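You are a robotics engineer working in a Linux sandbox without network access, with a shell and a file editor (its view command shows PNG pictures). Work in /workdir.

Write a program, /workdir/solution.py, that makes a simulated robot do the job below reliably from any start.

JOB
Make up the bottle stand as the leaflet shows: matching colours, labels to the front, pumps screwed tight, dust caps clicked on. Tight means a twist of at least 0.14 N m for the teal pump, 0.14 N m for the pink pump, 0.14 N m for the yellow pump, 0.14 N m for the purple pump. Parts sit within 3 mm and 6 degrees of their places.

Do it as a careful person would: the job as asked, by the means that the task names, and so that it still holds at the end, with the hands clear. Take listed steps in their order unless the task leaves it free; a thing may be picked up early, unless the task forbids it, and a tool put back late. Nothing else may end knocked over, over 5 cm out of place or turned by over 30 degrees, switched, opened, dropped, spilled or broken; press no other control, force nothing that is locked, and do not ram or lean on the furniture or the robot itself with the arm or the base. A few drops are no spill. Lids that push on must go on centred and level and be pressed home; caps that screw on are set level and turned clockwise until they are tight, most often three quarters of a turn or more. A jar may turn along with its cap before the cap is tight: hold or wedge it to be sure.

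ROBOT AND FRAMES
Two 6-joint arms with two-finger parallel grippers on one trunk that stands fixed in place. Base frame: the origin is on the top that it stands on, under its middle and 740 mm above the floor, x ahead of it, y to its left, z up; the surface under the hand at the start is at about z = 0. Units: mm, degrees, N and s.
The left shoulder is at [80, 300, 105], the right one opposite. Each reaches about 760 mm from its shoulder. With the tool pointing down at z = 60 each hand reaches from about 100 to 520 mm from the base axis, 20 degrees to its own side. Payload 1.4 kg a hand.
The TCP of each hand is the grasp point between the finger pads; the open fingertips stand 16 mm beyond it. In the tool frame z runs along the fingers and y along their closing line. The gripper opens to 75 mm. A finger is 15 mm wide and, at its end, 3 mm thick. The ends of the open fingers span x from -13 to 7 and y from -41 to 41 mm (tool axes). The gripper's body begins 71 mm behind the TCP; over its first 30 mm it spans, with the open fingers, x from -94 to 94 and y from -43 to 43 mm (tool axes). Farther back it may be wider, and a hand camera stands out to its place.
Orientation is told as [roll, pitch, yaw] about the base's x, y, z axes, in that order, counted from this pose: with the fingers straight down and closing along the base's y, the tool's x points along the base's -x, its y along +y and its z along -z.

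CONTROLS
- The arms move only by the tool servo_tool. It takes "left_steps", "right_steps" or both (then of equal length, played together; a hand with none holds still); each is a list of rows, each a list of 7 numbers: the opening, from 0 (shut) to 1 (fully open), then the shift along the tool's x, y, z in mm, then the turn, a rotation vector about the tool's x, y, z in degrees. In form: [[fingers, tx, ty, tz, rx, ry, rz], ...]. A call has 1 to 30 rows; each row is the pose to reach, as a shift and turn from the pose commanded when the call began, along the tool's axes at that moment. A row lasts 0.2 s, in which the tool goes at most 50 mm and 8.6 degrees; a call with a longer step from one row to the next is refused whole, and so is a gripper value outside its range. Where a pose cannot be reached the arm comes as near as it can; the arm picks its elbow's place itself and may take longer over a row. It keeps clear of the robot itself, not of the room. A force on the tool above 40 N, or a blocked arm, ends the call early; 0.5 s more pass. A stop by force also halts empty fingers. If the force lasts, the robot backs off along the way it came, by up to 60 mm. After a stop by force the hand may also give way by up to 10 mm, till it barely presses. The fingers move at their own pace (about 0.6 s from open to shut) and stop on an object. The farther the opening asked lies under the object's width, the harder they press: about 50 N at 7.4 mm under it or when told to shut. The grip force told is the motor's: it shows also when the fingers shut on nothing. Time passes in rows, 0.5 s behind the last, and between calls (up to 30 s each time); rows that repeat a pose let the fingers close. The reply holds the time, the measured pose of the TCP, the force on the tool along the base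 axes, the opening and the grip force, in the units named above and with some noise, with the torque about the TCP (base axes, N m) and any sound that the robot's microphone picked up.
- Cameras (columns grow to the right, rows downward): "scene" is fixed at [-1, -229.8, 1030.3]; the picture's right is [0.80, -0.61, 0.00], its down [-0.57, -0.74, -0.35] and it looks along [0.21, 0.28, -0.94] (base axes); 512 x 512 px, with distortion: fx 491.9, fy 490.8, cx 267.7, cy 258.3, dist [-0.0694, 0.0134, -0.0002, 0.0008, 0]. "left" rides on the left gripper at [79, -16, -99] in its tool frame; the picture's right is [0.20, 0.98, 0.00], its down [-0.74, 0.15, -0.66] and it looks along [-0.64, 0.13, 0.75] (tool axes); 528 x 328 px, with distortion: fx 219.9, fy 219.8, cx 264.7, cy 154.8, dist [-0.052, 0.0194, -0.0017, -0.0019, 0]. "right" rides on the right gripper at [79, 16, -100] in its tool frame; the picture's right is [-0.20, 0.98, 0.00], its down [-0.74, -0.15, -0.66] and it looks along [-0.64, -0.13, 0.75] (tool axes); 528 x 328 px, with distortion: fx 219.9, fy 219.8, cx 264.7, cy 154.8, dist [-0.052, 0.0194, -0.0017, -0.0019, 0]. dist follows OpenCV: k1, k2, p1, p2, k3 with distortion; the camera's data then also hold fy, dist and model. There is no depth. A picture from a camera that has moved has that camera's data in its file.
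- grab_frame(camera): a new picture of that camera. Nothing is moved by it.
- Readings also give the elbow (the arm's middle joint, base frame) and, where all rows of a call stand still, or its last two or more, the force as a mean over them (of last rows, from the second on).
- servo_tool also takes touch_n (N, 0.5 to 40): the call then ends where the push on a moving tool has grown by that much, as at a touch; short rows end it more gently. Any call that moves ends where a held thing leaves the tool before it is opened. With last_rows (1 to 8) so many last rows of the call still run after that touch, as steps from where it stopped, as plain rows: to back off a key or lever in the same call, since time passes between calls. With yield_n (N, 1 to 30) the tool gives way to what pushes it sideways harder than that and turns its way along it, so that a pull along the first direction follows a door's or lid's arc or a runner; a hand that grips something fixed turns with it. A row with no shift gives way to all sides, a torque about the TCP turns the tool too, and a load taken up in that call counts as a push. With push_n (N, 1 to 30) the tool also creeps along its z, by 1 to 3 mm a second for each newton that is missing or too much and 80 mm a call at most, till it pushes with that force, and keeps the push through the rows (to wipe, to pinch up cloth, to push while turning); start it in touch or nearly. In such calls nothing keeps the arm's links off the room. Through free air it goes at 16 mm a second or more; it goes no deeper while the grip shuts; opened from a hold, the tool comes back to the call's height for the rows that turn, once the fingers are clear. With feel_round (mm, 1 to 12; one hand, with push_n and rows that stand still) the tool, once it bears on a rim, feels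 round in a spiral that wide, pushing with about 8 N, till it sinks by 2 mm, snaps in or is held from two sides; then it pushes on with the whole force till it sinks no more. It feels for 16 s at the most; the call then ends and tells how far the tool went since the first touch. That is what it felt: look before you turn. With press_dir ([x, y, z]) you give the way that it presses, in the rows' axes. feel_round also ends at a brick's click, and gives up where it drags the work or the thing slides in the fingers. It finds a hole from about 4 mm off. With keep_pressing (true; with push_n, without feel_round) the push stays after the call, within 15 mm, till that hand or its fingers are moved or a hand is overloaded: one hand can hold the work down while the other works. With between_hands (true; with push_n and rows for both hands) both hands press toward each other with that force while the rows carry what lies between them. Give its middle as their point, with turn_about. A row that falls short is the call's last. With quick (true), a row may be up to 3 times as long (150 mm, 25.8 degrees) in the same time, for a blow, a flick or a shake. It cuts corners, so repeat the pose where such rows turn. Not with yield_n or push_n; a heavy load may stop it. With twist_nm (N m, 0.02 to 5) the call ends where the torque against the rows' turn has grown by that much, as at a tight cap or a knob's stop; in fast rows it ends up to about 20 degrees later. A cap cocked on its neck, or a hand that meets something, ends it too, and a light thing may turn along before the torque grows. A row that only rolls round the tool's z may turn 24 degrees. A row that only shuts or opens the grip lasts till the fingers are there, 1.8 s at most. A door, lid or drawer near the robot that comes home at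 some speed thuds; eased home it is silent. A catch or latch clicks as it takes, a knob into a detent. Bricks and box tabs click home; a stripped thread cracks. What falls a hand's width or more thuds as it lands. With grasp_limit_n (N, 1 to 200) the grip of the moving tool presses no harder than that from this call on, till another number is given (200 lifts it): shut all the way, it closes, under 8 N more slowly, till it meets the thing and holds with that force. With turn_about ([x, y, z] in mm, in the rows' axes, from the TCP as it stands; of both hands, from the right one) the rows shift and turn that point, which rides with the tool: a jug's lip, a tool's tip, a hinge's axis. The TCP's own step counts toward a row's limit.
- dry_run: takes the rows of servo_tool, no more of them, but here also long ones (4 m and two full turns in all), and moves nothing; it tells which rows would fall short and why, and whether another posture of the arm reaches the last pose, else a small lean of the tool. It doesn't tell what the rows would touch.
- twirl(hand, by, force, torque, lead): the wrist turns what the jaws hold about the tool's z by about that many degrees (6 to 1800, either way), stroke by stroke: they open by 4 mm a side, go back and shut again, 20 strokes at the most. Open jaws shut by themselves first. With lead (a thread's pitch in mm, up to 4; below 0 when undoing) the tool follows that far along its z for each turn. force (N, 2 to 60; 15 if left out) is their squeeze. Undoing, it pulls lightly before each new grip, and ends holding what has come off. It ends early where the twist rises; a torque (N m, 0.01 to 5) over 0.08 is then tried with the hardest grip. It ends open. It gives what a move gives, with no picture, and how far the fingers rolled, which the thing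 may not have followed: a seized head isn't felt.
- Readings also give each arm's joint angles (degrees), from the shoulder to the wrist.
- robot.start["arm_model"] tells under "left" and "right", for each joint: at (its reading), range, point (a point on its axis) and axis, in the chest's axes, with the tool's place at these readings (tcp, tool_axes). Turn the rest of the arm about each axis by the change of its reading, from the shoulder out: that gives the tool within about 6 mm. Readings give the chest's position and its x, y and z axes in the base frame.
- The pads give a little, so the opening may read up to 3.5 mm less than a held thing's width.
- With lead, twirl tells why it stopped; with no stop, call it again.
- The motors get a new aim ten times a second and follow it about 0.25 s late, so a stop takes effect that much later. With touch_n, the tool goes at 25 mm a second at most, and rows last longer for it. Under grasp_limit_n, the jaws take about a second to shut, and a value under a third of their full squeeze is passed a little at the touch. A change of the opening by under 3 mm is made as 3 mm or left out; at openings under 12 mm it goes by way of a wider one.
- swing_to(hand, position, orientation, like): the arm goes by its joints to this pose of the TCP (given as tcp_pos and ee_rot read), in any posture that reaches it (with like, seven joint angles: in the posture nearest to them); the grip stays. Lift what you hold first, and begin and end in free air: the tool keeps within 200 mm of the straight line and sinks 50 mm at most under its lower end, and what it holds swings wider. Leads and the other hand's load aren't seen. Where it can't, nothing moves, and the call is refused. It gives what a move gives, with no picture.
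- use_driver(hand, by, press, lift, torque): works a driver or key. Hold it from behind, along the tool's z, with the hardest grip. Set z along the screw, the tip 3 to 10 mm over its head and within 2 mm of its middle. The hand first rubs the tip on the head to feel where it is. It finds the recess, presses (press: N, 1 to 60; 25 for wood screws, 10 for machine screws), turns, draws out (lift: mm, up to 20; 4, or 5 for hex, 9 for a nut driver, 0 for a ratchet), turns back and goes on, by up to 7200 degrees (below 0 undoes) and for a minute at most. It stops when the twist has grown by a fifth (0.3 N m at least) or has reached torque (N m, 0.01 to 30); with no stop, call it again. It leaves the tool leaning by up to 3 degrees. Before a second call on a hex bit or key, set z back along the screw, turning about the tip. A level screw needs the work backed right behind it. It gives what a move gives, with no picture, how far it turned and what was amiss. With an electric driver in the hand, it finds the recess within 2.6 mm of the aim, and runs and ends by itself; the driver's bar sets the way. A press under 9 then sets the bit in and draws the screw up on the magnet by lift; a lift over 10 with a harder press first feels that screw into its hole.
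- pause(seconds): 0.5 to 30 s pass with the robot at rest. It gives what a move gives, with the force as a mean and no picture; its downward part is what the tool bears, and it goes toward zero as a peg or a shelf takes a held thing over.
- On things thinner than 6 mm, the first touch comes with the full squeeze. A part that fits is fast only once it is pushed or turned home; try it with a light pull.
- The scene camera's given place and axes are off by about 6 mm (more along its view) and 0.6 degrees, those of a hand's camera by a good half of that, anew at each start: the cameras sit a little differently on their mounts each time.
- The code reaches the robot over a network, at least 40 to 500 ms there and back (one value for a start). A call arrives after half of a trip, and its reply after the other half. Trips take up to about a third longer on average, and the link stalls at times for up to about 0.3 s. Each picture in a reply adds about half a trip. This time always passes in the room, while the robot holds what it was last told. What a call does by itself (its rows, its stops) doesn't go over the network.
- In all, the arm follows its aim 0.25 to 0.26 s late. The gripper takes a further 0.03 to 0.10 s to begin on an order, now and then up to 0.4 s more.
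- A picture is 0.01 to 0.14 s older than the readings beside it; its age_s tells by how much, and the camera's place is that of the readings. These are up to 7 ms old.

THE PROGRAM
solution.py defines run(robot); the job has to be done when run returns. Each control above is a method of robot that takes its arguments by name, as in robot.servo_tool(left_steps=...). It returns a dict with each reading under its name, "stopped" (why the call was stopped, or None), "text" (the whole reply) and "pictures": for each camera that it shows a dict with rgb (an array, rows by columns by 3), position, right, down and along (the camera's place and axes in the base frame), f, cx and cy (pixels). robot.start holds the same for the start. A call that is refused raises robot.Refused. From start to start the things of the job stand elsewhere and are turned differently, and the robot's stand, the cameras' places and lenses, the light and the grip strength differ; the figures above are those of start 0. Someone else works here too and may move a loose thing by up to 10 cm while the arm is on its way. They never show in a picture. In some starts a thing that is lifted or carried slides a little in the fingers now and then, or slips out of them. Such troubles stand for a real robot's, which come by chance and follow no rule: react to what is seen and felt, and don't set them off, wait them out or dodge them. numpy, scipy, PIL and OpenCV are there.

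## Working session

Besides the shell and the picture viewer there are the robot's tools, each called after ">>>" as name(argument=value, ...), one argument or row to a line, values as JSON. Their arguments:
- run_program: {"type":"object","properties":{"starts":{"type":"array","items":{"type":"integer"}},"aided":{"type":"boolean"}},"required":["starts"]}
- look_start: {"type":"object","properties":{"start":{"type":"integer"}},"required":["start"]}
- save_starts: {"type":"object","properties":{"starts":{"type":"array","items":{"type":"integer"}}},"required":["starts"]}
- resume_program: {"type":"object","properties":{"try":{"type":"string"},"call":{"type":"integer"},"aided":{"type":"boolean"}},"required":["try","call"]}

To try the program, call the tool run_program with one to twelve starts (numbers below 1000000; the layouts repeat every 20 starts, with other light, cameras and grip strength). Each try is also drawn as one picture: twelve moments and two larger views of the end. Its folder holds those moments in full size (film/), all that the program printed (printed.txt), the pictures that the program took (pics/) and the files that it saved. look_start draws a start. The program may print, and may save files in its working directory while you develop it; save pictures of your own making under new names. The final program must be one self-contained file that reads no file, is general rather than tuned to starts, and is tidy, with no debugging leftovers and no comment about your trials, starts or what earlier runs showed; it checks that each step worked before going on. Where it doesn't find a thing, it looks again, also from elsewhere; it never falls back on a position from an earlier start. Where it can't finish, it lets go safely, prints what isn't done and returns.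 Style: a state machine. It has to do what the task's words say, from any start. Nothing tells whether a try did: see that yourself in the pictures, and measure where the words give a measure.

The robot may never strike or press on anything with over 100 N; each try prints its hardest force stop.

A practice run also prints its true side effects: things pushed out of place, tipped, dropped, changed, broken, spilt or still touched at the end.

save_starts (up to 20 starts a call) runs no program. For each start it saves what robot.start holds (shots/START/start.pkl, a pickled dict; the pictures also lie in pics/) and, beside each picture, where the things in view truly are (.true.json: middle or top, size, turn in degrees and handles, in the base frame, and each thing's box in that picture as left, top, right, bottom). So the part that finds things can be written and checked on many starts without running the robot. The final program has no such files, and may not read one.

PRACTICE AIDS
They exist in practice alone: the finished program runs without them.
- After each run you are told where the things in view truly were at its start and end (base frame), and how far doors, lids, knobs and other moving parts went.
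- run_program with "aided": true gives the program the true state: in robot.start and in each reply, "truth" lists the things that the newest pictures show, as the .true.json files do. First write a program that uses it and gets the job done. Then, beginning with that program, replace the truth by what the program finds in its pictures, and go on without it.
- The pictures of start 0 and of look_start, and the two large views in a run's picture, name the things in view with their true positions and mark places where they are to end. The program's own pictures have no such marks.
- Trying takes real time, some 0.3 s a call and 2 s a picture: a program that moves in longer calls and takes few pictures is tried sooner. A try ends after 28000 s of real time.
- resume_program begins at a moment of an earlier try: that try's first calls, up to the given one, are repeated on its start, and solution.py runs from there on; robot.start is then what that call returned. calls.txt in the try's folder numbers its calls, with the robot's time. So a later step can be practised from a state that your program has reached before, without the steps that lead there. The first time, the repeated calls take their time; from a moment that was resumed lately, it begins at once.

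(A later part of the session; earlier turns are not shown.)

```bash
cd /workdir; cat src/30_view.py src/35_things.py
```

```text
# ---------------------------------------------------------------------------
# Pictures
# ---------------------------------------------------------------------------

TABLE_TINT = np.array([0.84, 1.0, 1.18])
EDGE_NOISE = 0.6            # pixels


def sample(image, pixels):
    """Bilinear values of an image at any array of pixels; zero outside it."""
    flat = pixels.reshape(-1, 2).astype(np.float32)
    grid = np.zeros((len(flat) // 256 + 1, 256, 2), np.float32)
    grid.reshape(-1, 2)[:len(flat)] = flat
    values = cv2.remap(image, grid, None, cv2.INTER_LINEAR).reshape((-1,) + image.shape[2:])
    return values[:len(flat)].reshape(pixels.shape[:-1] + image.shape[2:])


def colour_maps(image):
    """One soft mask per colour, with light and colour cast judged by the blue table."""
    hue, strength, light = cv2.split(cv2.cvtColor(image[::3, ::3], cv2.COLOR_RGB2HSV))
    blue = image[::3, ::3][(hue > 195) & (hue < 240) & (strength > 0.1) & (light > 0.22)]
    table = np.median(blue, 0) if len(blue) > 200 else TABLE_TINT * 0.45
    balanced = (image * TABLE_TINT / table / TABLE_TINT[2]).astype(np.float32)
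    hue, strength, light = cv2.split(cv2.cvtColor(balanced, cv2.COLOR_RGB2HSV))

    def tinted(low, high, least, darkest):
        return ((hue - low) % 360 < high - low) & (strength > least) & (light > darkest)

    bleached = image.min(-1) > 0.88
    masks = {
        TEAL: tinted(150, 197, 0.33, 0.15),
        PINK: tinted(322, 373, 0.2, 0.45),
        YELLOW: tinted(35, 68, 0.5, 0.4) & (hue + 60 * strength > 73),
        PURPLE: tinted(241, 300, 0.22, 0.3),
        TABLE: tinted(197, 235, 0.17, 0.35),
        WHITE: (strength < 0.3) & (light > 0.9) & ~tinted(130, 375, 0.12, 0) | bleached,
        GREY: (strength < 0.19) & (light > 0.68) & ~tinted(270, 480, 0.06, 0) & ~bleached,
    }
    masks[WOOD] = tinted(14, 40, 0.3, 0.25) & ~masks[YELLOW]
    masks[DARK] = (light < 0.8) & ~np.any(list(masks.values()), 0)
    return {colour: cv2.GaussianBlur(mask.astype(np.uint8) * 255, (0, 0), 0.7)
            for colour, mask in masks.items()}


class View:
    """A picture with its lens, its colour maps and the believed pose of its camera."""

    def __init__(self, picture):
        axes = np.array([picture["right"], picture["down"], picture["along"]], float).T
        self.pose = pose(Rotation.from_matrix(axes).as_matrix(), picture["position"])
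        self.focal = np.array([picture["f"], picture.get("fy", picture["f"])], float)
        self.centre = np.array([picture["cx"], picture["cy"]], float)
        self.lens = np.array(picture.get("dist", np.zeros(5)), float)
        self.image = cv2.GaussianBlur(np.asarray(picture["rgb"], np.float32) / 255, (0, 0), 0.7)
        self.size = np.array(self.image.shape[1::-1])
        self.colours = colour_maps(self.image)
        self.robot_parts = []

    @property
    def eye(self):
        return self.pose[:3, 3]

    def distort(self, points):
        k1, k2, p1, p2, k3 = self.lens
        x, y = points[..., 0], points[..., 1]
        r2 = np.minimum(x * x + y * y, 4.0)
        gain = 1 + r2 * (k1 + r2 * (k2 + r2 * k3)) + 2 * (p1 * y + p2 * x).clip(-0.1, 0.1)
        return np.stack([x * gain + p2 * r2, y * gain + p1 * r2], -1)

    def pixels_of(self, local):
        """Pixels of points given in the camera's frame."""
        flat = local[..., :2] / np.maximum(local[..., 2:], 1.0)
        return self.distort(flat) * self.focal + self.centre

    def project(self, points):
        return self.pixels_of(apply(inverse(self.pose), points))

    def rays(self, pixels):
        flat = seen = (pixels - self.centre) / self.focal
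        for _ in range(4):
            flat = flat + seen - self.distort(flat)
        return unit(flat @ self.pose[:3, :2].T + self.pose[:3, 2])

    def on_level(self, pixels, height):
        """Where the rays through these pixels meet a level plane."""
        rays = self.rays(pixels)
        return self.eye + rays * (height - self.eye[2]) / np.minimum(rays[..., 2:], -1e-3)

    def shows(self, pixels, border=2):
        return ((pixels >= border) & (pixels <= self.size - 1 - border)).all(-1)

    def cast(self, pixels, bodies):
        """Depth and colour of what the bodies put at these pixels, and which body it is."""
        rays = self.rays(pixels)
        depth = np.full(len(rays), np.inf)
        colour, owner = np.full(len(rays), TABLE), np.full(len(rays), -1)
        for index, body in enumerate(bodies):
            eye = (self.eye - body.pose[:3, 3]) @ body.pose[:3, :3]
            local = rays @ body.pose[:3, :3]
            for solid in body.solids:
                towards = solid.centre - eye
                reach = towards @ towards - solid.radius ** 2
                near = np.flatnonzero(local @ towards > (np.sqrt(reach) if reach > 0 else -np.inf))
                if len(near):
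                    run = solid.depth(eye, local[near])
                    first = run < depth[near]
                    hit = near[first]
                    depth[hit], colour[hit], owner[hit] = run[first], solid.colour, index
        return depth, colour, owner

    def sees(self, points, bodies):
        """Which of the points lie in the picture and are hidden by nothing."""
        local = apply(inverse(self.pose), points)
        pixels = self.pixels_of(local)
        depth = self.cast(pixels, [*bodies, *self.robot_parts])[0]
        return self.shows(pixels) & (local[:, 2] > 15) & (depth > norm(local))

    def share_of(self, colours, pixels):
        """How much each row of pixels shows its row's colour."""
        result = np.zeros(pixels.shape[:-1])
        for colour in np.unique(colours):
            result[colours == colour] = sample(self.colours[colour], pixels[colours == colour]) / 255
        return result


class Outline:
    """The borders that a body should show in a view, and where the picture has them."""

    def __init__(self, view, body, others):
        self.view = view
        eye = apply(inverse(body.pose), view.eye)
        parts = [(*edges.seen_from(eye), solid.colour)
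                 for solid in body.solids for edges in solid.edges]
        points, outward = (np.vstack([part[k] for part in parts]) for k in (0, 1))
        colours = np.concatenate([np.full(len(part[0]), part[2]) for part in parts])
        to_camera = inverse(view.pose) @ body.pose
        local = apply(to_camera, points)
        pixels = view.pixels_of(local)
        along, across = (view.pixels_of(apply(to_camera, points + 0.1 * way)) - pixels
                         for way in (np.cross(outward, unit(eye - points)), outward))
        normals = unit(along[:, ::-1] * [1, -1])
        normals *= np.sign(dot(normals, across))[:, None]

        shown = np.flatnonzero(view.shows(pixels, 4) & (local[:, 2] > 15))
        probes = pixels[shown, None] + np.array([-1.3, 2, -3.5, 3.5])[:, None] * normals[shown, None]
        depth, colour, owner = (values.reshape(-1, 4) for values in view.cast(
            probes.reshape(-1, 2), [body, *others, *view.robot_parts]))
        nearer = depth < norm(local[shown])[:, None] - np.where(owner == 0, 14, 2)
        shown = shown[(owner[:, 0] == 0) & (colour[:, 0] == colours[shown])
                      & (colour[:, 1] != colours[shown]) & ~nearer[:, 1]
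                      & ~(nearer & (owner != 0)).any(1)]
        self.points, self.colours = points[shown], colours[shown]
        self.pixels, self.normals = pixels[shown], normals[shown]
        self.found = np.zeros(len(shown), bool)

    def snap(self, reach):
        """Move each pixel to the likeliest border within `reach` of it."""
        steps = np.arange(-reach - 2, reach + 2.1, 0.5)
        line = self.pixels[:, None] + steps[:, None] * self.normals[:, None]
        profile, share = sample(self.view.image, line), self.view.share_of(self.colours, line)
        contrast = norm(profile[:, 6:-2] - profile[:, 2:-6]) * self.view.shows(line[:, 4:-4])
        leaving = share[:, :-8] * (1 - 0.8 * share[:, 8:])
        steps, rows = steps[4:-4], np.arange(len(line))
        peak = contrast >= np.maximum(np.roll(contrast, 1, 1), np.roll(contrast, -1, 1))
        peak[:, [0, -1]] = False
        score = peak * np.sqrt(contrast) * (0.15 + leaving) * np.exp(-0.5 * (steps / reach) ** 2)
        best = score.argmax(1).clip(1, len(steps) - 2)
        before, top, after = (contrast[rows, best + k] for k in (-1, 0, 1))
        offset = steps[best] + 0.25 * ((before - after) / (before - 2 * top + after - 1e-9)).clip(-1, 1)
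        self.pixels = self.pixels + offset[:, None] * self.normals
        self.found = peak[rows, best] & (top > 0.035) & (
            (leaving[rows, best] > 0.15) | np.isin(self.colours, (GREY, WHITE, DARK)))
        self.weights = self.found * np.minimum(top / 0.12, 1)

    def misfit(self, body_pose):
        """Pixels by which the body, so placed, misses each found border."""
        pixels = self.view.pixels_of(apply(inverse(self.view.pose) @ body_pose, self.points))
        return dot(pixels - self.pixels, self.normals)


@dataclass
class Fit:
    pose: np.ndarray
    matched: int                # border samples that agree with the pose
    expected: int
    information: np.ndarray

    @property
    def support(self):
        return self.matched / (self.expected + 4)


def fit_body(body, views, others, spread, reaches=(6, 3, 2), frame=None):
    """Lay a body's outline on the pictures. `spread` tells how far its pose may be off, along
    and about the axes of `frame` (its own, if none is given)."""
    frame = body.pose if frame is None else frame
    rest = inverse(frame) @ body.pose
    prior = np.diag(np.maximum(spread, 1e-3) ** -2.0)
    nudges = np.vstack([np.zeros(6), 1e-2 * np.eye(6)])
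    change = np.zeros(6)
    for reach in reaches:
        moved = Body(body.solids, frame @ from_vector(change) @ rest)
        outlines = [Outline(view, moved, others) for view in views]
        for outline in outlines:
            outline.snap(reach)
        weights = np.concatenate([outline.weights for outline in outlines])
        for scale in np.maximum(reach * np.array([0.6, 0.35, 0.2, 0.2]), 0.4):
            poses = frame @ from_vector(change + nudges) @ rest
            misfits = np.hstack([outline.misfit(poses) for outline in outlines])
            slopes = (misfits[1:] - misfits[0]) / 1e-2
            weighted = slopes * weights / (1 + (misfits[0] / scale) ** 2) ** 1.5 / EDGE_NOISE ** 2
            information = weighted @ slopes.T
            change = change - np.linalg.solve(information + prior, weighted @ misfits[0] + prior @ change)
    matched = int(((weights > 0) & (abs(misfits[0]) < 1.0)).sum())
    return Fit(frame @ from_vector(change) @ rest, matched, len(weights), information)


# ---------------------------------------------------------------------------
# The things of the job, and finding them
# ---------------------------------------------------------------------------

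OWN = -1                    # stands for a thing's own colour


@dataclass(eq=False)
class Kind:
    """What things of one sort share. `probes` are points with the colour that they show when
    the thing is there; `rests` are the poses in which it can be at rest over the origin."""
    name: str
    probes: list
    rests: list
    fallen: list = ()
    width: float = 0.0
    tip_height: float = 0.0     # of the fingertips on it, when gripped
    height: float = 0.0
    squeeze: float = 0.0
    round: bool = False


def lying(radius, middle, rolls=(0,)):
    return [standing(radius * Z, yaw) @ turn(1, 90) @ standing(-middle * Z, roll)
            for yaw in range(0, 360, 30) for roll in rolls]


BOTTLE = Kind("bottle", [(80 * Z, OWN)] + [(p, OWN) for p in itertools.product((-16, 16), (-16, 16), (4, 68))],
              [turn(2, yaw) for yaw in range(0, 90, 15)], lying(20, 38),
              width=40.0, tip_height=40.0, height=BOTTLE_HEIGHT, squeeze=30.0)
PUMP = Kind("pump", [(16 * Z, OWN), (44 * Z, WHITE), (36 * Z, WHITE)] + [(p + 3 * Z, OWN) for p in 10 * ring(4)],
            [shift((HOLDER_TOP + lift) * Z) for lift in (0, 8)], lying(13.7, 10),
            width=27.0, tip_height=5.0, height=PUMP_HEIGHT, squeeze=25.0, round=True)
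CAP = Kind("dust cap", [(z * Z, OWN) for z in (16, 8, 28)] + [(p, TABLE) for p in 28 * ring(3)],
           [np.eye(4)], lying(13.7, 16.5),
           width=27.0, tip_height=11.0, height=CAP_HEIGHT, squeeze=15.0, round=True)
STAND = Kind("stand", [], [])
HOLDER = Kind("pump holder", [((x, y, 72), OWN) for x in (-108, -55, 0, 55, 108) for y in (-20, 20)],
              [turn(2, yaw) for yaw in range(-90, 90, 5)])
LEAFLET = Kind("leaflet", [((x, y, 0), colour) for y in range(-200, 201, 50) for x, colour in ((12, OWN), (-12, TABLE))]
               + [((x, y, 0), TABLE) for x in (0, 12) for y in (-240, -225, 225, 240)],
               [turn(2, yaw) for yaw in range(-60, 61, 3)])


@dataclass(eq=False)
class Thing(Body):
    kind: Kind = None
    colour: int = WHITE
    clues: np.ndarray = field(default_factory=lambda: np.zeros(4))      # for a label on each face
    lost: bool = True           # its pose, if any, is only where it was last seen
    searched_in_vain: bool = False

    @property
    def middle(self):
        return apply(self.pose, self.solids[0].centre)

    @property
    def label_known(self):
        return self.kind is not BOTTLE or self.clues[0] - self.clues[1:].max() > 0.35

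    @property
    def name(self):
        return f"{SET_COLOURS.get(self.colour, '')} {self.kind.name}".strip()

    def at(self, where):
        return Thing(self.solids, where, self.kind, self.colour, self.clues.copy())

    def take_place_of(self, found):
        """Adopt a fitted pose; one that is all but upright is taken as upright."""
        self.pose, self.clues, self.lost = found.pose, found.clues, False
        if tilt_of(self.pose) < 5:
            centre, height = self.solids[0].centre, self.pose[2, 3]
            upright = standing(found.middle, bearing(self.pose[:3, 0])) @ shift(-centre)
            self.pose = levelled(upright, height if height > 6 else 0.0)


def patch(thing, view, others):
    """Pixels on and round a thing, with the colour and the body (0: the thing) due at each."""
    corners = np.vstack([solid.corners for solid in thing.solids])
    local = apply(inverse(view.pose) @ thing.pose, corners)
    outline = view.pixels_of(local)
    pixels = outline.min(0) + np.mgrid[-0.2:1.2:26j, -0.2:1.2:26j].reshape(2, -1).T * np.ptp(outline, axis=0)
    pixels = pixels[view.shows(pixels) & (local[:, 2].min() > 20)]
    return pixels, *view.cast(pixels, [thing, *others, *view.robot_parts])[1:]


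def agreement(thing, views, others):
    """How well the thing's colour fills its outline and no more (0 to 1)."""
    overlap = evidence = 0.0
    for view in views:
        pixels, colour, owner = patch(thing, view, others)
        seen = sample(view.colours[thing.colour], pixels) / 255
        due = (owner == 0) & (colour == thing.colour)
        weight = (owner == 0).sum() / 250 * min(1, 250 / norm(view.eye - thing.middle)) ** 2
        overlap += weight * seen[due].sum() / (due.sum() + seen[(owner <= 0) & ~due].sum() + 1)
        evidence += weight
    return overlap / (evidence + 0.02)


def shown_gone(thing, view, others):
    """Whether a view from near by has bare table where the thing should be."""
    pixels, _, owner = patch(thing, view, others)
    if (owner == 0).sum() < 100 or norm(view.eye - thing.middle) > 400:
        return False
    bare = sample(view.colours[TABLE], pixels[owner == 0]).mean() / 255
    return bare > (0.85 if thing.kind is CAP else 0.3)


class Votes:
    """Maps over the table of the colours that the views see through points at given heights."""

    CELL = 4.0
    GRID = np.moveaxis(np.mgrid[0:680:CELL, -760:760:CELL], 0, -1)

    def __init__(self, views):
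        self.views, self.levels = views, {}

    def level(self, height):
        if height not in self.levels:
            points = np.dstack([self.GRID, np.full(self.GRID.shape[:2], height)]).reshape(-1, 3)
            sums = np.zeros((TABLE + 1, len(points)), np.float32)
            for view in self.views:
                local = apply(inverse(view.pose), points)
                pixels = view.pixels_of(local)
                shown = np.flatnonzero(view.shows(pixels) & (local[:, 2] > 20))
                weight = (250 / np.clip(norm(local[shown]) * 220 / view.focal[0], 250, None)) ** 2
                for colour, mask in view.colours.items():
                    sums[colour, shown] += weight * sample(mask, pixels[shown]) / 255
            sums[DARK] *= 0.2
            total = sums.sum(0) - np.minimum(sums[WHITE], sums[GREY])
            self.levels[height] = (sums / (total + 0.3)).reshape((-1,) + self.GRID.shape[:2])
        return self.levels[height]

    def score(self, thing, rest):
        """For each cell, how well the votes suit the thing at rest there."""
        total = 0
        for point, colour in thing.kind.probes:
            point, colour = apply(rest, point), thing.colour if colour == OWN else colour
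            shares = self.level(round(point[2]))
            cells = (self.GRID + point[:2] - self.GRID[0, 0]) / self.CELL
            total += sample(shares[colour] - shares[TABLE] * (colour != TABLE), cells[..., ::-1])
        return cv2.GaussianBlur(total / len(thing.kind.probes), (0, 0), 1.2)

    def places(self, thing, rests, others, count):
        """For each of the likeliest free places, the rests moved there, the likeliest first."""
        scores = np.array([self.score(thing, rest) for rest in rests])
        best = scores.max(0)
        inside = np.dstack([self.GRID, 0 * best]) + apply(rests[0], thing.solids[0].centre)
        for other in others:
            local = apply(inverse(other.pose), inside)
            for solid in other.solids:
                best[solid.distance(local) < 4] = 0
        for _ in range(count):
            cell = np.unravel_index(best.argmax(), best.shape)
            if best[cell] > 0.12:
                order = np.argsort(-scores[(slice(None), *cell)])
                yield [shift([*self.GRID[cell], 0]) @ rests[index] for index in order]
                best[norm(self.GRID - self.GRID[cell]) < 25] = 0


def nearest_views(point, views, count=6):
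    """The views that show a point from nearest."""
    def distance(view):
        return norm(view.eye - point) + 1000 * (not view.sees(point[None], [])[0])

    return sorted(views, key=distance)[:count]


def read_label(bottle, views, others):
    """Weigh, face by face, how much label the views show, and turn the bottle's pose to suit."""
    spots = np.mgrid[-20:-19, -13:13:6j, 31:62:6j].reshape(3, -1).T
    for quarter, view in itertools.product(range(4), views):
        face = bottle.pose @ turn(2, 90 * quarter)
        points = apply(face, spots)
        facing = unit(points - view.eye) @ face[:3, 0]
        white, grey, own = (sample(view.colours[colour], view.project(points)) / 255
                            for colour in (WHITE, GREY, bottle.colour))
        bottle.clues[quarter] += np.mean(view.sees(points, others) * (facing > 0.2) * facing
                                         * (2 * np.maximum(white, grey) - own))
    quarters = bottle.clues.argmax()
    bottle.pose, bottle.clues = bottle.pose @ turn(2, 90 * quarters), np.roll(bottle.clues, -quarters)


LEVEL, LOOSE = (5, 5, 0.3, 0, 0, 12), (5, 5, 4, 3, 3, 12)      # how freely a fit may move a thing
FAR_REACHES = (12, 8, 5, 3, 3)
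FAIR, GOOD = 0.48, 0.72


def refit(guess, views, others, spread=LEVEL, reaches=(8, 5, 3, 2)):
    """How well the thing suits the views (0 to 1), and the thing as fitted to them."""
    plain = Body(guess.solids if guess.label_known else guess.solids[:-1], guess.pose)
    fit = fit_body(plain, views, others, spread, reaches, shift(guess.middle))
    found = guess.at(fit.pose)
    if found.kind is BOTTLE:
        read_label(found, views, others)
    filled = 1.0 if found.kind is LEAFLET else agreement(found, views, others)
    return np.sqrt(fit.support * filled), found


def best_fit(guesses, views, others, spread):
    """The best of the fits from several first guesses; the first good one will do."""
    best = 0.0, None
    for guess in guesses:
        result = refit(guess, nearest_views(guess.middle, views), others, spread, FAR_REACHES)
        best = max(best, result, key=lambda entry: entry[0])
        if best[0] > GOOD:
            break
    return best


def search(thing, votes, others):
    """The thing in the pose in which the views show it best, or None."""
    kind, best = thing.kind, (FAIR, None)
    trials = [(kind.rests, LOOSE if kind is PUMP else LEVEL)]
    if kind.fallen:
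        trials += [(shift(height * Z) @ rests, LOOSE) for height, rests in (
            (0, kind.fallen), (STAND_TOP, kind.fallen), (STAND_TOP, kind.rests), (HOLDER_TOP, kind.fallen))]
    for rests, spread in trials:
        guesses = (Thing(thing.solids, guess, kind, thing.colour)
                   for place in votes.places(thing, rests, others, 3) for guess in place[:3])
        score, found = best_fit(guesses, votes.views, others, spread)
        best = max(best, (score, found), key=lambda entry: entry[0])
        if best[0] > 0.6:
            break
    return best[1]


def stand_guesses(view):
    """Stand poses that would explain two colour patches of the picture as two of its tabs."""
    eye, tabs = view.pose[:3, 3], []
    for colour in SET_COLOURS:
        _, _, stats, centres = cv2.connectedComponentsWithStats(np.uint8(view.colours[colour] > 127))
        largest = [index for index in np.argsort(-stats[:, 4])[1:9] if stats[index, 4] > 8]
        tabs += [(colour, point) for point in view.on_level(centres[largest], STAND_TOP)]
    for (first, a), (second, b) in itertools.combinations(tabs, 2):
        scale = (second - first) * POCKET_PITCH / (norm(a - b) + 1e-6)
        if 0.6 < scale < 1.6:
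            yield (standing(eye + scale * (a - eye), bearing(a - b) - 90)
                   @ shift([42, (first - 1.5) * POCKET_PITCH, -STAND_TOP]))


def stand_likeness(view, poses):
    """For each pose, how much of the stand's pattern of tabs on white the picture shows there."""
    tabs = [((x, (1.5 - colour) * POCKET_PITCH + y, STAND_TOP), colour)
            for colour in SET_COLOURS for x in (-47, -37) for y in (-13, 0, 13)]
    white = [((x, y * POCKET_PITCH * 0.97, STAND_TOP), WHITE) for x in (-42, 0, 34) for y in range(-2, 3)]
    table = [((x, y * POCKET_PITCH, 17), TABLE) for x in (-100, 85) for y in range(-2, 3)]
    points, colours = (np.array(column) for column in zip(*tabs, *white, *table))
    return view.share_of(colours, np.swapaxes(view.project(apply(poses, points)), 0, 1)).mean(0)


def spot_stand(view, stand, others):
    """Find the stand anywhere in one picture, whose camera pose may be well off."""
    guesses = np.array(list(stand_guesses(view)))
    if not len(guesses):
        return None
    guess = guesses[stand_likeness(view, guesses).argmax()]
    moved = [Body(other.solids, guess @ inverse(stand.pose) @ other.pose) for other in others]
    rough = fit_body(Body(stand.solids, guess), [view], moved, (20, 20, 20, 6, 6, 6), (8, 6, 4, 3))
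    fit = fit_body(Body(stand.solids, rough.pose), [view], moved, (20, 20, 20, 5, 5, 5), (2, 2), view.pose)
    sound = fit.support > 0.65 and fit.matched > 150 and tilt_of(fit.pose) < 14
    return fit if sound and stand_likeness(view, fit.pose[None])[0] > 0.55 else None
```

```bash
cd /workdir; cat src/50_arm.py src/60_cell.py src/40_calibration.py
```

```text
# ---------------------------------------------------------------------------
# One arm
# ---------------------------------------------------------------------------

FULL_OPENING = 75.0
ROWS_PER_CALL = 22          # keeps the turn of one call under half a revolution
JOINT_STIFFNESS = np.array([80.0, 80, 80, 10, 10, 10])      # N m per radian
WOBBLE = (0, 0.7, -0.6, 0.5, -0.42, 0.35, -0.3, 0.25, -0.2, 0.1, 0)       # degrees


def lookout(heading, roll=0.0, lean=18.0):
    """Joints that hold a hand high and near its arm's foot."""
    return arm_joints(tool_pose((190, 0, 178 + 1.2 * lean), 0, lean)) + [heading, 0, 0, 0, 0, roll]


class Setback(Exception):
    """A step did not work out."""


class Arm:
    """Keeps an arm's readings and its commanded joints, and turns joint paths into rows."""

    def __init__(self, robot, side):
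        self.robot, self.side = robot, side
        foot = np.r_[robot.start["arm_model"][side]["point"][0][:2], 0]
        self.foot, self.home = shift(foot), lookout(30 * np.sign(foot[1]))
        self.q, self.slack, self.grip = np.zeros(6), 0.0, FULL_OPENING
        self.sounds = ""
        self.take(robot.start)
        self.command, self.trim = self.q, np.zeros(6)
        self.load = self.hold = None        # the part in the fingers and its pose in the tool frame
        camera = View(robot.start["pictures"][side]).pose
        self.calibration = Calibration(foot, inverse(self.as_read(self.q)) @ camera)

    def take(self, reply):
        def read(name):
            return np.array(reply[f"{self.side}_{name}"], float)

        turned = Rotation.from_euler("xyz", read("ee_rot"), degrees=True).as_matrix()
        q = arm_joints(inverse(self.foot) @ pose(turned, read("tcp_pos")) @ DOWN)
        self.slack = float(np.clip(self.slack + (q[0] - self.q[0]) / 0.15, -1, 1))
        self.q, self.opening = q, float(read("opening"))
        self.force, self.torque = read("ft_force"), read("torque")
        self.sounds += str(reply.get("heard") or "")

    def as_read(self, q):
        return self.foot @ arm_frames(q)[-1]

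    @property
    def tool(self):
        return self.calibration.tool(self.q, self.slack)

    @property
    def holding(self):
        return self.load is not None and abs(self.opening - self.load.kind.width) < 4.5

    def lose_load(self):
        """Count the load as lost somewhere under the hand."""
        self.load.pose, self.load.lost = levelled(self.tool @ self.hold), True
        self.load = None

    def heard_click(self):
        return "snap" in self.sounds or "click" in self.sounds

    def rows(self, tools):
        steps = to_vector(inverse(self.as_read(self.command)) @ tools)
        return {f"{self.side}_steps": [[self.grip / FULL_OPENING, *step] for step in steps.tolist()]}

    def drive(self, waypoints, pace=1.0, **options):
        """Command the joints through the waypoints."""
        path = [self.command]
        for waypoint in np.clip(waypoints, JOINT_LOW, JOINT_HIGH):
            poses = self.as_read(np.linspace(path[-1], waypoint, 11))
            strides = 10 * to_vector(inverse(poses[:-1]) @ poses[1:])
            count = max(norm(strides[:, :3]).max() / 42, norm(strides[:, 3:]).max() / 7.8) / pace
            path += list(np.linspace(path[-1], waypoint, int(count) + 2)[1:])
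        for first in range(1, len(path), ROWS_PER_CALL):
            part = np.array(path[first:first + ROWS_PER_CALL])
            reply = self.robot.servo_tool(**self.rows(self.as_read(part)), **options)
            self.take(reply)
            self.command = part[-1]
            if reply["stopped"]:
                self.command, self.trim = self.q, np.zeros(6)
                raise Setback(f"the {self.side} arm was stopped ({reply['stopped']})")

    def strayed(self):
        """In free air: whether the robot has cut a command short; if so, go on from the readings."""
        strayed = abs(self.command - self.q).max() > 2.5
        if strayed:
            trace("strayed", self.command - self.q, self.q)
            self.command, self.trim = self.q, np.zeros(6)
        return strayed

    def allows(self, tool):
        """Whether the robot finds this pose clear of itself, with a little to spare."""
        inward = 4 * unit((self.foot - tool)[:3, 3] * [1, 1, 0])
        read = self.as_read(self.calibration.joints(shift(inward) @ tool))
        return "no clear posture" not in self.robot.dry_run(**self.rows(read[None]))["text"]

    def eased(self, tool, point=PAD):
        """The pose, leaned about a point of the tool no more than the wrist needs to get there."""
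        pivot = standing(apply(tool, point), self.calibration.joints(tool)[0])
        tools = pivot @ turn(1, -np.arange(21)) @ inverse(pivot) @ tool
        return tools[np.minimum(joint_margin(self.calibration.joints(tools)), 1).argmax()]

    def follow(self, tools):
        """Command the tool through these poses."""
        self.drive(self.calibration.joints(tools) + self.trim)

    def slide(self, goal, step=8.0):
        """Move the tool along a straight line to a pose, by `step` mm a row."""
        start = self.calibration.tool(self.command - self.trim)
        way = to_vector(inverse(start) @ goal)
        shares = np.linspace(0, 1, int(max(norm(way[:3]), 3 * norm(way[3:])) / step) + 2)[1:]
        self.follow(start @ from_vector(shares[:, None] * way))

    def wobble(self, goal):
        """Come to a pose in a fading wobble, which shakes the joints out of their friction."""
        centre = self.calibration.joints(goal) + self.trim
        self.drive([centre + size * np.array([1, 1, -1, 1, 1, 1]) for size in WOBBLE])

    def settle(self, goal, point=(0, 0, 0), tolerance=0.8, tries=5):
        """Bring a point of the tool to its place in a pose, trimming the command by what error is left."""
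        for _ in range(tries):
            self.wobble(goal)
            self.trim = (self.trim + 0.6 * (self.calibration.joints(goal) - self.q)).clip(-1.5, 1.5)
            error = norm((apply(self.tool, point) - apply(goal, point)) * [1, 1, 0.5])
            if error < tolerance:
                break
        return error

    def give(self, q, force, point):
        """The degrees by which the joints give when a point of the tool presses with this force."""
        points = apply(self.calibration.tool(q + np.vstack([0 * q, 0.01 * np.eye(6)])), point)
        return np.degrees((points[1:] - points[0]) @ force / np.radians(10) / JOINT_STIFFNESS)

    def set_grip(self, opening, **options):
        self.grip = opening
        self.drive([self.command] * 4, **options)


# ---------------------------------------------------------------------------
# The work cell: both arms and what is known of the table
# ---------------------------------------------------------------------------

class HandView(View):
    """A hand camera's picture, with the readings at which it was taken."""

    def __init__(self, arm):
        super().__init__(arm.robot.grab_frame(camera=arm.side)["pictures"][arm.side])
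        self.arm, self.q, self.slack = arm, arm.q, arm.slack
        self.given_mount = inverse(arm.as_read(arm.q)) @ self.pose
        self.robot_parts = [Body(hand_solids(round(arm.opening)), arm.tool)]
        self.refresh()

    def refresh(self):
        """Place the camera by the arm's latest calibration."""
        self.tool = self.robot_parts[0].pose = self.arm.calibration.tool(self.q, self.slack)
        self.pose = self.tool @ self.arm.calibration.mount


class Cell:
    """Looks, travels and keeps track of where the things are."""

    UNSEEN = Body([box(DARK, (100, 900), (-900, 900), (0, 128), edged=False),
                   box(DARK, (480, 900), (-900, 900), (0, 280), edged=False)], np.eye(4))

    def __init__(self, robot):
        self.robot = robot
        self.arms = [Arm(robot, "left"), Arm(robot, "right")]
        self.stand = Thing(stand_solids(), None, STAND, WHITE)
        self.leaflet = Thing(leaflet_solids(), None, LEAFLET, WHITE)
        self.holder = Thing(holder_solids(), None, HOLDER, WOOD)
        self.bottles = [Thing(bottle_solids(colour), None, BOTTLE, colour) for colour in SET_COLOURS]
        self.pumps = [Thing(pump_solids(colour), None, PUMP, colour) for colour in SET_COLOURS]
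        self.caps = [Thing(cap_solids(GREY), None, CAP, GREY) for _ in SET_COLOURS]
        self.things = [self.leaflet, *self.bottles, *self.pumps, self.holder, *self.caps]
        self.surveyed = False

    def known(self, *without):
        """All things at rest whose place is known, but for those given."""
        without += tuple(arm.load for arm in self.arms)
        return [thing for thing in (self.stand, *self.things) if not thing.lost and thing not in without]

    def other(self, arm):
        return self.arms[arm is self.arms[0]]

    def room(self, arm, opening, without=(), load=None, hold=None):
        bodies = self.known(*without) if self.surveyed else [self.UNSEEN]
        return Room(arm, self.other(arm), bodies, opening, load, hold)

    # Moving about

    def move(self, arm, goal):
        arm.strayed()
        room = self.room(arm, max(arm.opening, arm.grip), load=arm.load, hold=arm.hold)
        waypoints = room.route(arm.q, goal)
        if waypoints is None:
            raise Setback(f"no clear way for the {arm.side} arm")
        arm.drive([q + arm.trim for q in (*waypoints, goal, goal)], 0.7 if arm.load else 1.0)
        if arm.strayed():
            arm.drive([goal] * 3)

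    def park(self, arm):
        if abs(arm.q - arm.home).max() > 4:
            self.move(arm, arm.home)

    def travel(self, arm, goal):
        """Take one arm to these joint angles by a clear way, with the other one parked."""
        self.park(self.other(arm))
        self.move(arm, goal)

    # Looking

    def look(self, arm):
        """Take a picture, and note by it how the load sits and where the hand is."""
        view = HandView(arm)
        if arm.load:
            self.sight_load(view)
        self.sight_stand(view)
        return view

    def sight_load(self, view):
        """Find how the part sits in the fingers."""
        arm, best = view.arm, None
        pads = view.tool @ shift(PAD)
        solids = arm.load.solids + [tube_solid()] * (arm.load.kind is PUMP)
        for slid, turned in itertools.product((0, 6, 12, -6), (0, 12, -12)):
            guess = Body(solids, pads @ shift(slid * Z) @ turn(1, turned) @ shift(-PAD) @ arm.hold)
            fit = fit_body(guess, [view], self.known(), (2, 1, 2, 0.7, 3, 1), (10, 6, 3, 2), pads)
            best = fit if best is None or fit.support > best.support + 0.05 else best
            if best.support > 0.6:
                break
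        trace("load", to_vector(shift(-PAD) @ inverse(view.tool) @ best.pose @ inverse(arm.hold) @ shift(PAD)), best.matched, best.expected, arm.opening, tilt_of(best.pose))
        if best.support > 0.3:
            arm.hold = inverse(view.tool) @ best.pose
        view.robot_parts.append(Body(solids, view.tool @ arm.hold))

    def sight_stand(self, view):
        """Correct the arm's calibration by the stand, where the view shows it."""
        calibration, others, fit = view.arm.calibration, self.known(self.stand), None
        view.refresh()
        doubt = calibration.doubt(view.q)
        if doubt[3:].max() < 1:
            fit = fit_body(self.stand, [view], others, 5 * doubt, (6, 4, 2, 2), view.pose)
        if self.surveyed and fit: trace("stand", to_vector(inverse(self.stand.pose) @ fit.pose), fit.matched, fit.expected)
        if fit is None or fit.support < 0.65:
            fit = None if self.surveyed else spot_stand(view, self.stand, others)
        if fit is not None and fit.matched > 50:
            camera = self.stand.pose @ inverse(fit.pose) @ view.pose
            if (abs(to_vector(inverse(view.pose) @ camera)) < 6 * doubt + [8, 8, 8, 2, 2, 2]).all():
                calibration.learn(view.q, view.slack, camera, fit.information)
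                view.refresh()

    def viewpoint(self, arm, thing, side):
        """The cost and the joints of a near, free sight of a thing from the bearing `side`."""
        sights = unit(np.array([(0, -0.35, 1), (0, 0, 1), (0.55, -0.35, 1), (-0.55, -0.35, 1)]))
        targets = apply(arm.calibration.mount, np.vstack([way * sights for way in (170, 215, 270, 340, 420)]))
        turns = tool_pose((0, 0, 0), *np.mgrid[0:360:20, -12:25:12].reshape(2, -1))
        tools = (shift(thing.middle) @ turns[:, None] @ shift(-targets)).reshape(-1, 4, 4)
        joints = arm.calibration.joints(tools)
        ways = apply(tools, arm.calibration.mount[:3, 3]) - thing.middle
        cost = (norm(ways) / 70 + angle_between(ways, apply(turn(2, side), (1, 0, 1.2))) / 12
                + abs(joints - arm.q).max(1) / 200)
        cost[(joint_margin(joints) < 2) | (tools[:, 2, 3] < 125)] = np.inf
        for other in self.known(thing):
            origin, rays = apply(inverse(other.pose), thing.middle), unit(ways) @ other.pose[:3, :3]
            cost += 3 * np.any([solid.depth(origin, rays) < norm(ways) for solid in other.solids], 0)
        best = np.argsort(cost)[:120]
        cost = np.where(self.room(arm, FULL_OPENING).free(joints[best]), cost[best], np.inf)
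        return cost.min(), joints[best[cost.argmin()]]

    def look_from(self, thing, *sides):
        """A close look at a thing from one of these bearings, by whichever arm suits."""
        options = [(*self.viewpoint(arm, thing, side), arm) for arm in self.arms for side in sides]
        cost, joints, arm = min(options, key=lambda option: option[0])
        if not np.isfinite(cost):
            raise Setback(f"no hand can get a look at the {thing.name}")
        arm.grip = FULL_OPENING
        self.travel(arm, joints)
        return self.look(arm)

    def note_changes(self, view):
        """Count as lost the things that the view no longer has in their places."""
        gone = [thing for thing in self.known(self.stand, self.leaflet)
                if shown_gone(thing, view, self.known(thing))]
        for thing in gone:
            thing.lost = True
        return gone

    def examine(self, thing):
        """Look closely at where a thing is believed to be, from several sides, and place it anew."""
        thing.lost, others = True, self.known(thing)
        views = [self.look_from(thing, side) for side in (115, 180, 245)]
        score, found = best_fit([Thing(thing.solids, thing.pose, thing.kind, thing.colour)], views, others, LOOSE)
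        if score < 0.6:
            found = search(thing, Votes(views), others)
        if found is not None:
            thing.take_place_of(found)

    def find_again(self, thing):
        """Look for a lost thing where it was, and then all over the table."""
        if thing.pose is not None:
            self.examine(thing)
        views = []
        for arm in self.arms[::1 if thing.kind is BOTTLE else -1]:
            if thing.lost:
                views += self.sweep(arm)
                self.find_things(views, [thing])
                if not thing.lost and thing.kind.fallen:
                    self.examine(thing)

    def sweep(self, arm):
        """Pictures of the table all round one arm."""
        poses = np.array([lookout(18 * step, 0, 2 if step % 2 else 18) for step in range(4, -5, -1)]
                         + [lookout(heading, 105, 5) for heading in (-60, -15, 30)]
                         + [lookout(heading, -105, 5) for heading in (-30, 15, 60)])
        arm.grip = FULL_OPENING
        views = []
        for q in poses[self.room(arm, FULL_OPENING).free(poses)]:
            self.travel(arm, q)
            views.append(HandView(arm))
        return views

    @staticmethod
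    def find_mount(arm, views):
        """Find where the camera truly sits on the hand, from the outline of the fingers."""
        given = views[0].given_mount
        for view in views:
            view.pose, view.robot_parts[0].pose = given, shift(-1000 * Z)
        fingers = Body(hand_solids(round(arm.opening)), np.eye(4))
        fit = fit_body(fingers, views, [], (3.5, 3.5, 3.5, 0.35, 0.35, 0.35), (20, 12, 6, 3, 2), given)
        arm.calibration.mount = inverse(fit.pose) @ given
        for view in views:
            view.refresh()

    def find_stand(self, views):
        """Place the stand by the picture that shows it best; all else is then measured from it."""
        fits = [spot_stand(view, self.stand, []) for view in views]
        fits = [(fit.matched * (1 if isinstance(view, HandView) else 10), fit.pose)
                for view, fit in zip(views, fits) if fit is not None and abs(fit.pose[2, 3]) < 70]
        if not fits:
            raise Setback("the stand is not to be seen")
        self.stand.pose, self.stand.lost = levelled(max(fits, key=lambda entry: entry[0])[1]), False

    def calibrate(self, arm, count=11):
        """Look at the stand from postures that differ as much as can be."""
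        poses = np.random.default_rng(0).uniform([-85, -45, 45, -20, -28, -110],
                                                 [85, 55, 150, 85, 28, 110], (80000, 6))
        tools = arm.calibration.tool(poses)
        poses = poses[(abs(tools[:, 2, 3] - 200) < 35) & (tools[:, 2, 2] < -0.8)]
        room = self.room(arm, FULL_OPENING)
        poses = poses[(room.clearance(poses) > TRAVEL_CLEARANCE + 8) & (room.elbow_room(poses) > 5)]
        top = apply(self.stand.pose, np.mgrid[-50:40:3j, -135:135:8j, 34:35].reshape(3, -1).T)
        local = apply(inverse(arm.calibration.tool(poses) @ arm.calibration.mount), top)
        across, down = (local[..., axis] / np.maximum(local[..., 2], 1) for axis in (0, 1))
        shown = ((abs(across) < 1.1) & (down > -0.68) & (down < np.where(abs(across) < 0.2, 0.35, -0.15)))
        poses = poses[shown.mean(1) >= 0.75 * shown.mean(1).max()]
        chosen, views = [arm.q], []
        for _ in range(count):
            gaps = norm((poses[:, None] - np.array(chosen)) * [1, 1, 1, 1, 1.5, 0.7])
            chosen.append(poses[gaps.min(1).argmax()])
        for q in sorted(chosen[1:], key=lambda q: q[5]):
            self.travel(arm, q)
            views.append(self.look(arm))
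        return views

    def find_things(self, views, things):
        for view in views:
            view.refresh()
        votes = Votes(views)
        for thing in things:
            found = search(thing, votes, self.known(thing))
            if found is not None:
                thing.take_place_of(found)

    def survey(self):
        """Calibrate both arms on the stand and find all things."""
        for arm in self.arms:
            arm.slide(shift(45 * Z) @ arm.tool @ turn(1, -10), 20)
        views = []
        for arm in self.arms:
            seen = self.sweep(arm)
            self.find_mount(arm, seen)
            views += seen
        self.find_stand([View(self.robot.grab_frame(camera="scene")["pictures"]["scene"]), *views])
        for view in nearest_views(self.stand.middle, views, len(views)):
            self.sight_stand(view)
        for arm in reversed(self.arms):
            views += self.calibrate(arm)
        self.find_things(views, self.things)
        self.surveyed = True


# ---------------------------------------------------------------------------
# Calibration: from what the motors read to where the hand truly is
# ---------------------------------------------------------------------------

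class Calibration:
    """Joint zeros, sag, base play, foot pose and hand pose, fitted to sightings of the stand."""

    USUAL = np.r_[0, 0.3, -1.2, 0, 0, 0, 0, 0.03, 0.22, 0.25, 1.3, 0, -0.13, np.zeros(6),
                  0.7, 0.1, -0.6, 0, 0, 0]
    SPREAD = np.r_[1.5, 2, 4, 4, 3, 4, 0.01, 0.05, 0.15, 0.2, 0.4, 0.01, 0.04,
                   25, 25, 6, 0.5, 0.5, 2, 0.5, 0.5, 0.5, 0.3, 0.3, 0.3]
    SCATTER = np.r_[0.35, 0.35, 0.35, 0.07, 0.07, 0.07]

    def __init__(self, foot, mount):
        self.foot, self.mount = shift(foot), mount
        self.values = self.USUAL.copy()
        self.covariance = np.diag(self.SPREAD ** 2)
        self.sightings = []

    @property
    def base(self):
        return self.foot @ from_vector(self.values[13:19])

    def joint_errors(self, q, slack, values):
        errors = values[..., :6] + values[..., 6:12] * gravity_torque(q)
        errors[..., 0] += values[..., 12] * slack
        return errors

    def tool(self, q, slack=0.0, values=None):
        """The true tool pose; `slack` (-1 to 1) tells which way the base joint last ran."""
        values = self.values if values is None else values
        hand = arm_frames(q + self.joint_errors(q, slack, values))[-1]
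        foot, tip = (from_vector(part.reshape(-1, 6)).reshape(values.shape[:-1] + (4, 4))
                     for part in (values[..., 13:19], values[..., 19:25]))
        return self.foot @ foot @ hand @ tip

    def joints(self, tool, slack=0.0):
        """The readings at which the tool truly has this pose."""
        foot, tip = from_vector(self.values[13:25].reshape(2, 6))
        q = true = arm_joints(inverse(self.foot @ foot) @ tool @ inverse(tip))
        for _ in range(3):
            q = true - self.joint_errors(q, slack, self.values)
        return q

    def doubt(self, q):
        """How far the camera's pose may be off at these readings, along and about its axes."""
        samples = self.values + np.linalg.cholesky(self.covariance).T
        moved = inverse(self.tool(q) @ self.mount) @ self.tool(q, 0.0, samples) @ self.mount
        return np.hypot(norm(to_vector(moved).T), 2 * self.SCATTER)

    def learn(self, q, slack, camera, information):
        """Take in a measured camera pose."""
        scatter = np.linalg.inv(information / 2 + 1e-4 * np.eye(6)) + np.diag(self.SCATTER ** 2)
        self.sightings.append((q, slack, inverse(camera), np.linalg.inv(np.linalg.cholesky(scatter))))
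        q, slack, seen, whiten = (np.array(column) for column in zip(*self.sightings))
        nudges = np.vstack([0 * self.values, 1e-2 * np.eye(len(self.values))])[:, None]
        prior = np.diag(self.SPREAD ** -2.0)
        for tolerance in (1e4, 200, 20, 20):
            cameras = self.tool(q, slack, self.values + nudges) @ self.mount
            errors = to_vector((seen @ cameras).reshape(-1, 4, 4)).reshape(len(nudges), -1, 6, 1)
            errors = (whiten @ errors)[..., 0]
            errors = errors / np.sqrt(1 + dot(errors[0], errors[0]) / tolerance)[:, None]
            errors = errors.reshape(len(nudges), -1)
            slopes = (errors[1:] - errors[0]) / 1e-2
            self.covariance = np.linalg.inv(slopes @ slopes.T + prior)
            self.values = self.values - self.covariance @ (
                slopes @ errors[0] + prior @ (self.values - self.USUAL))
```

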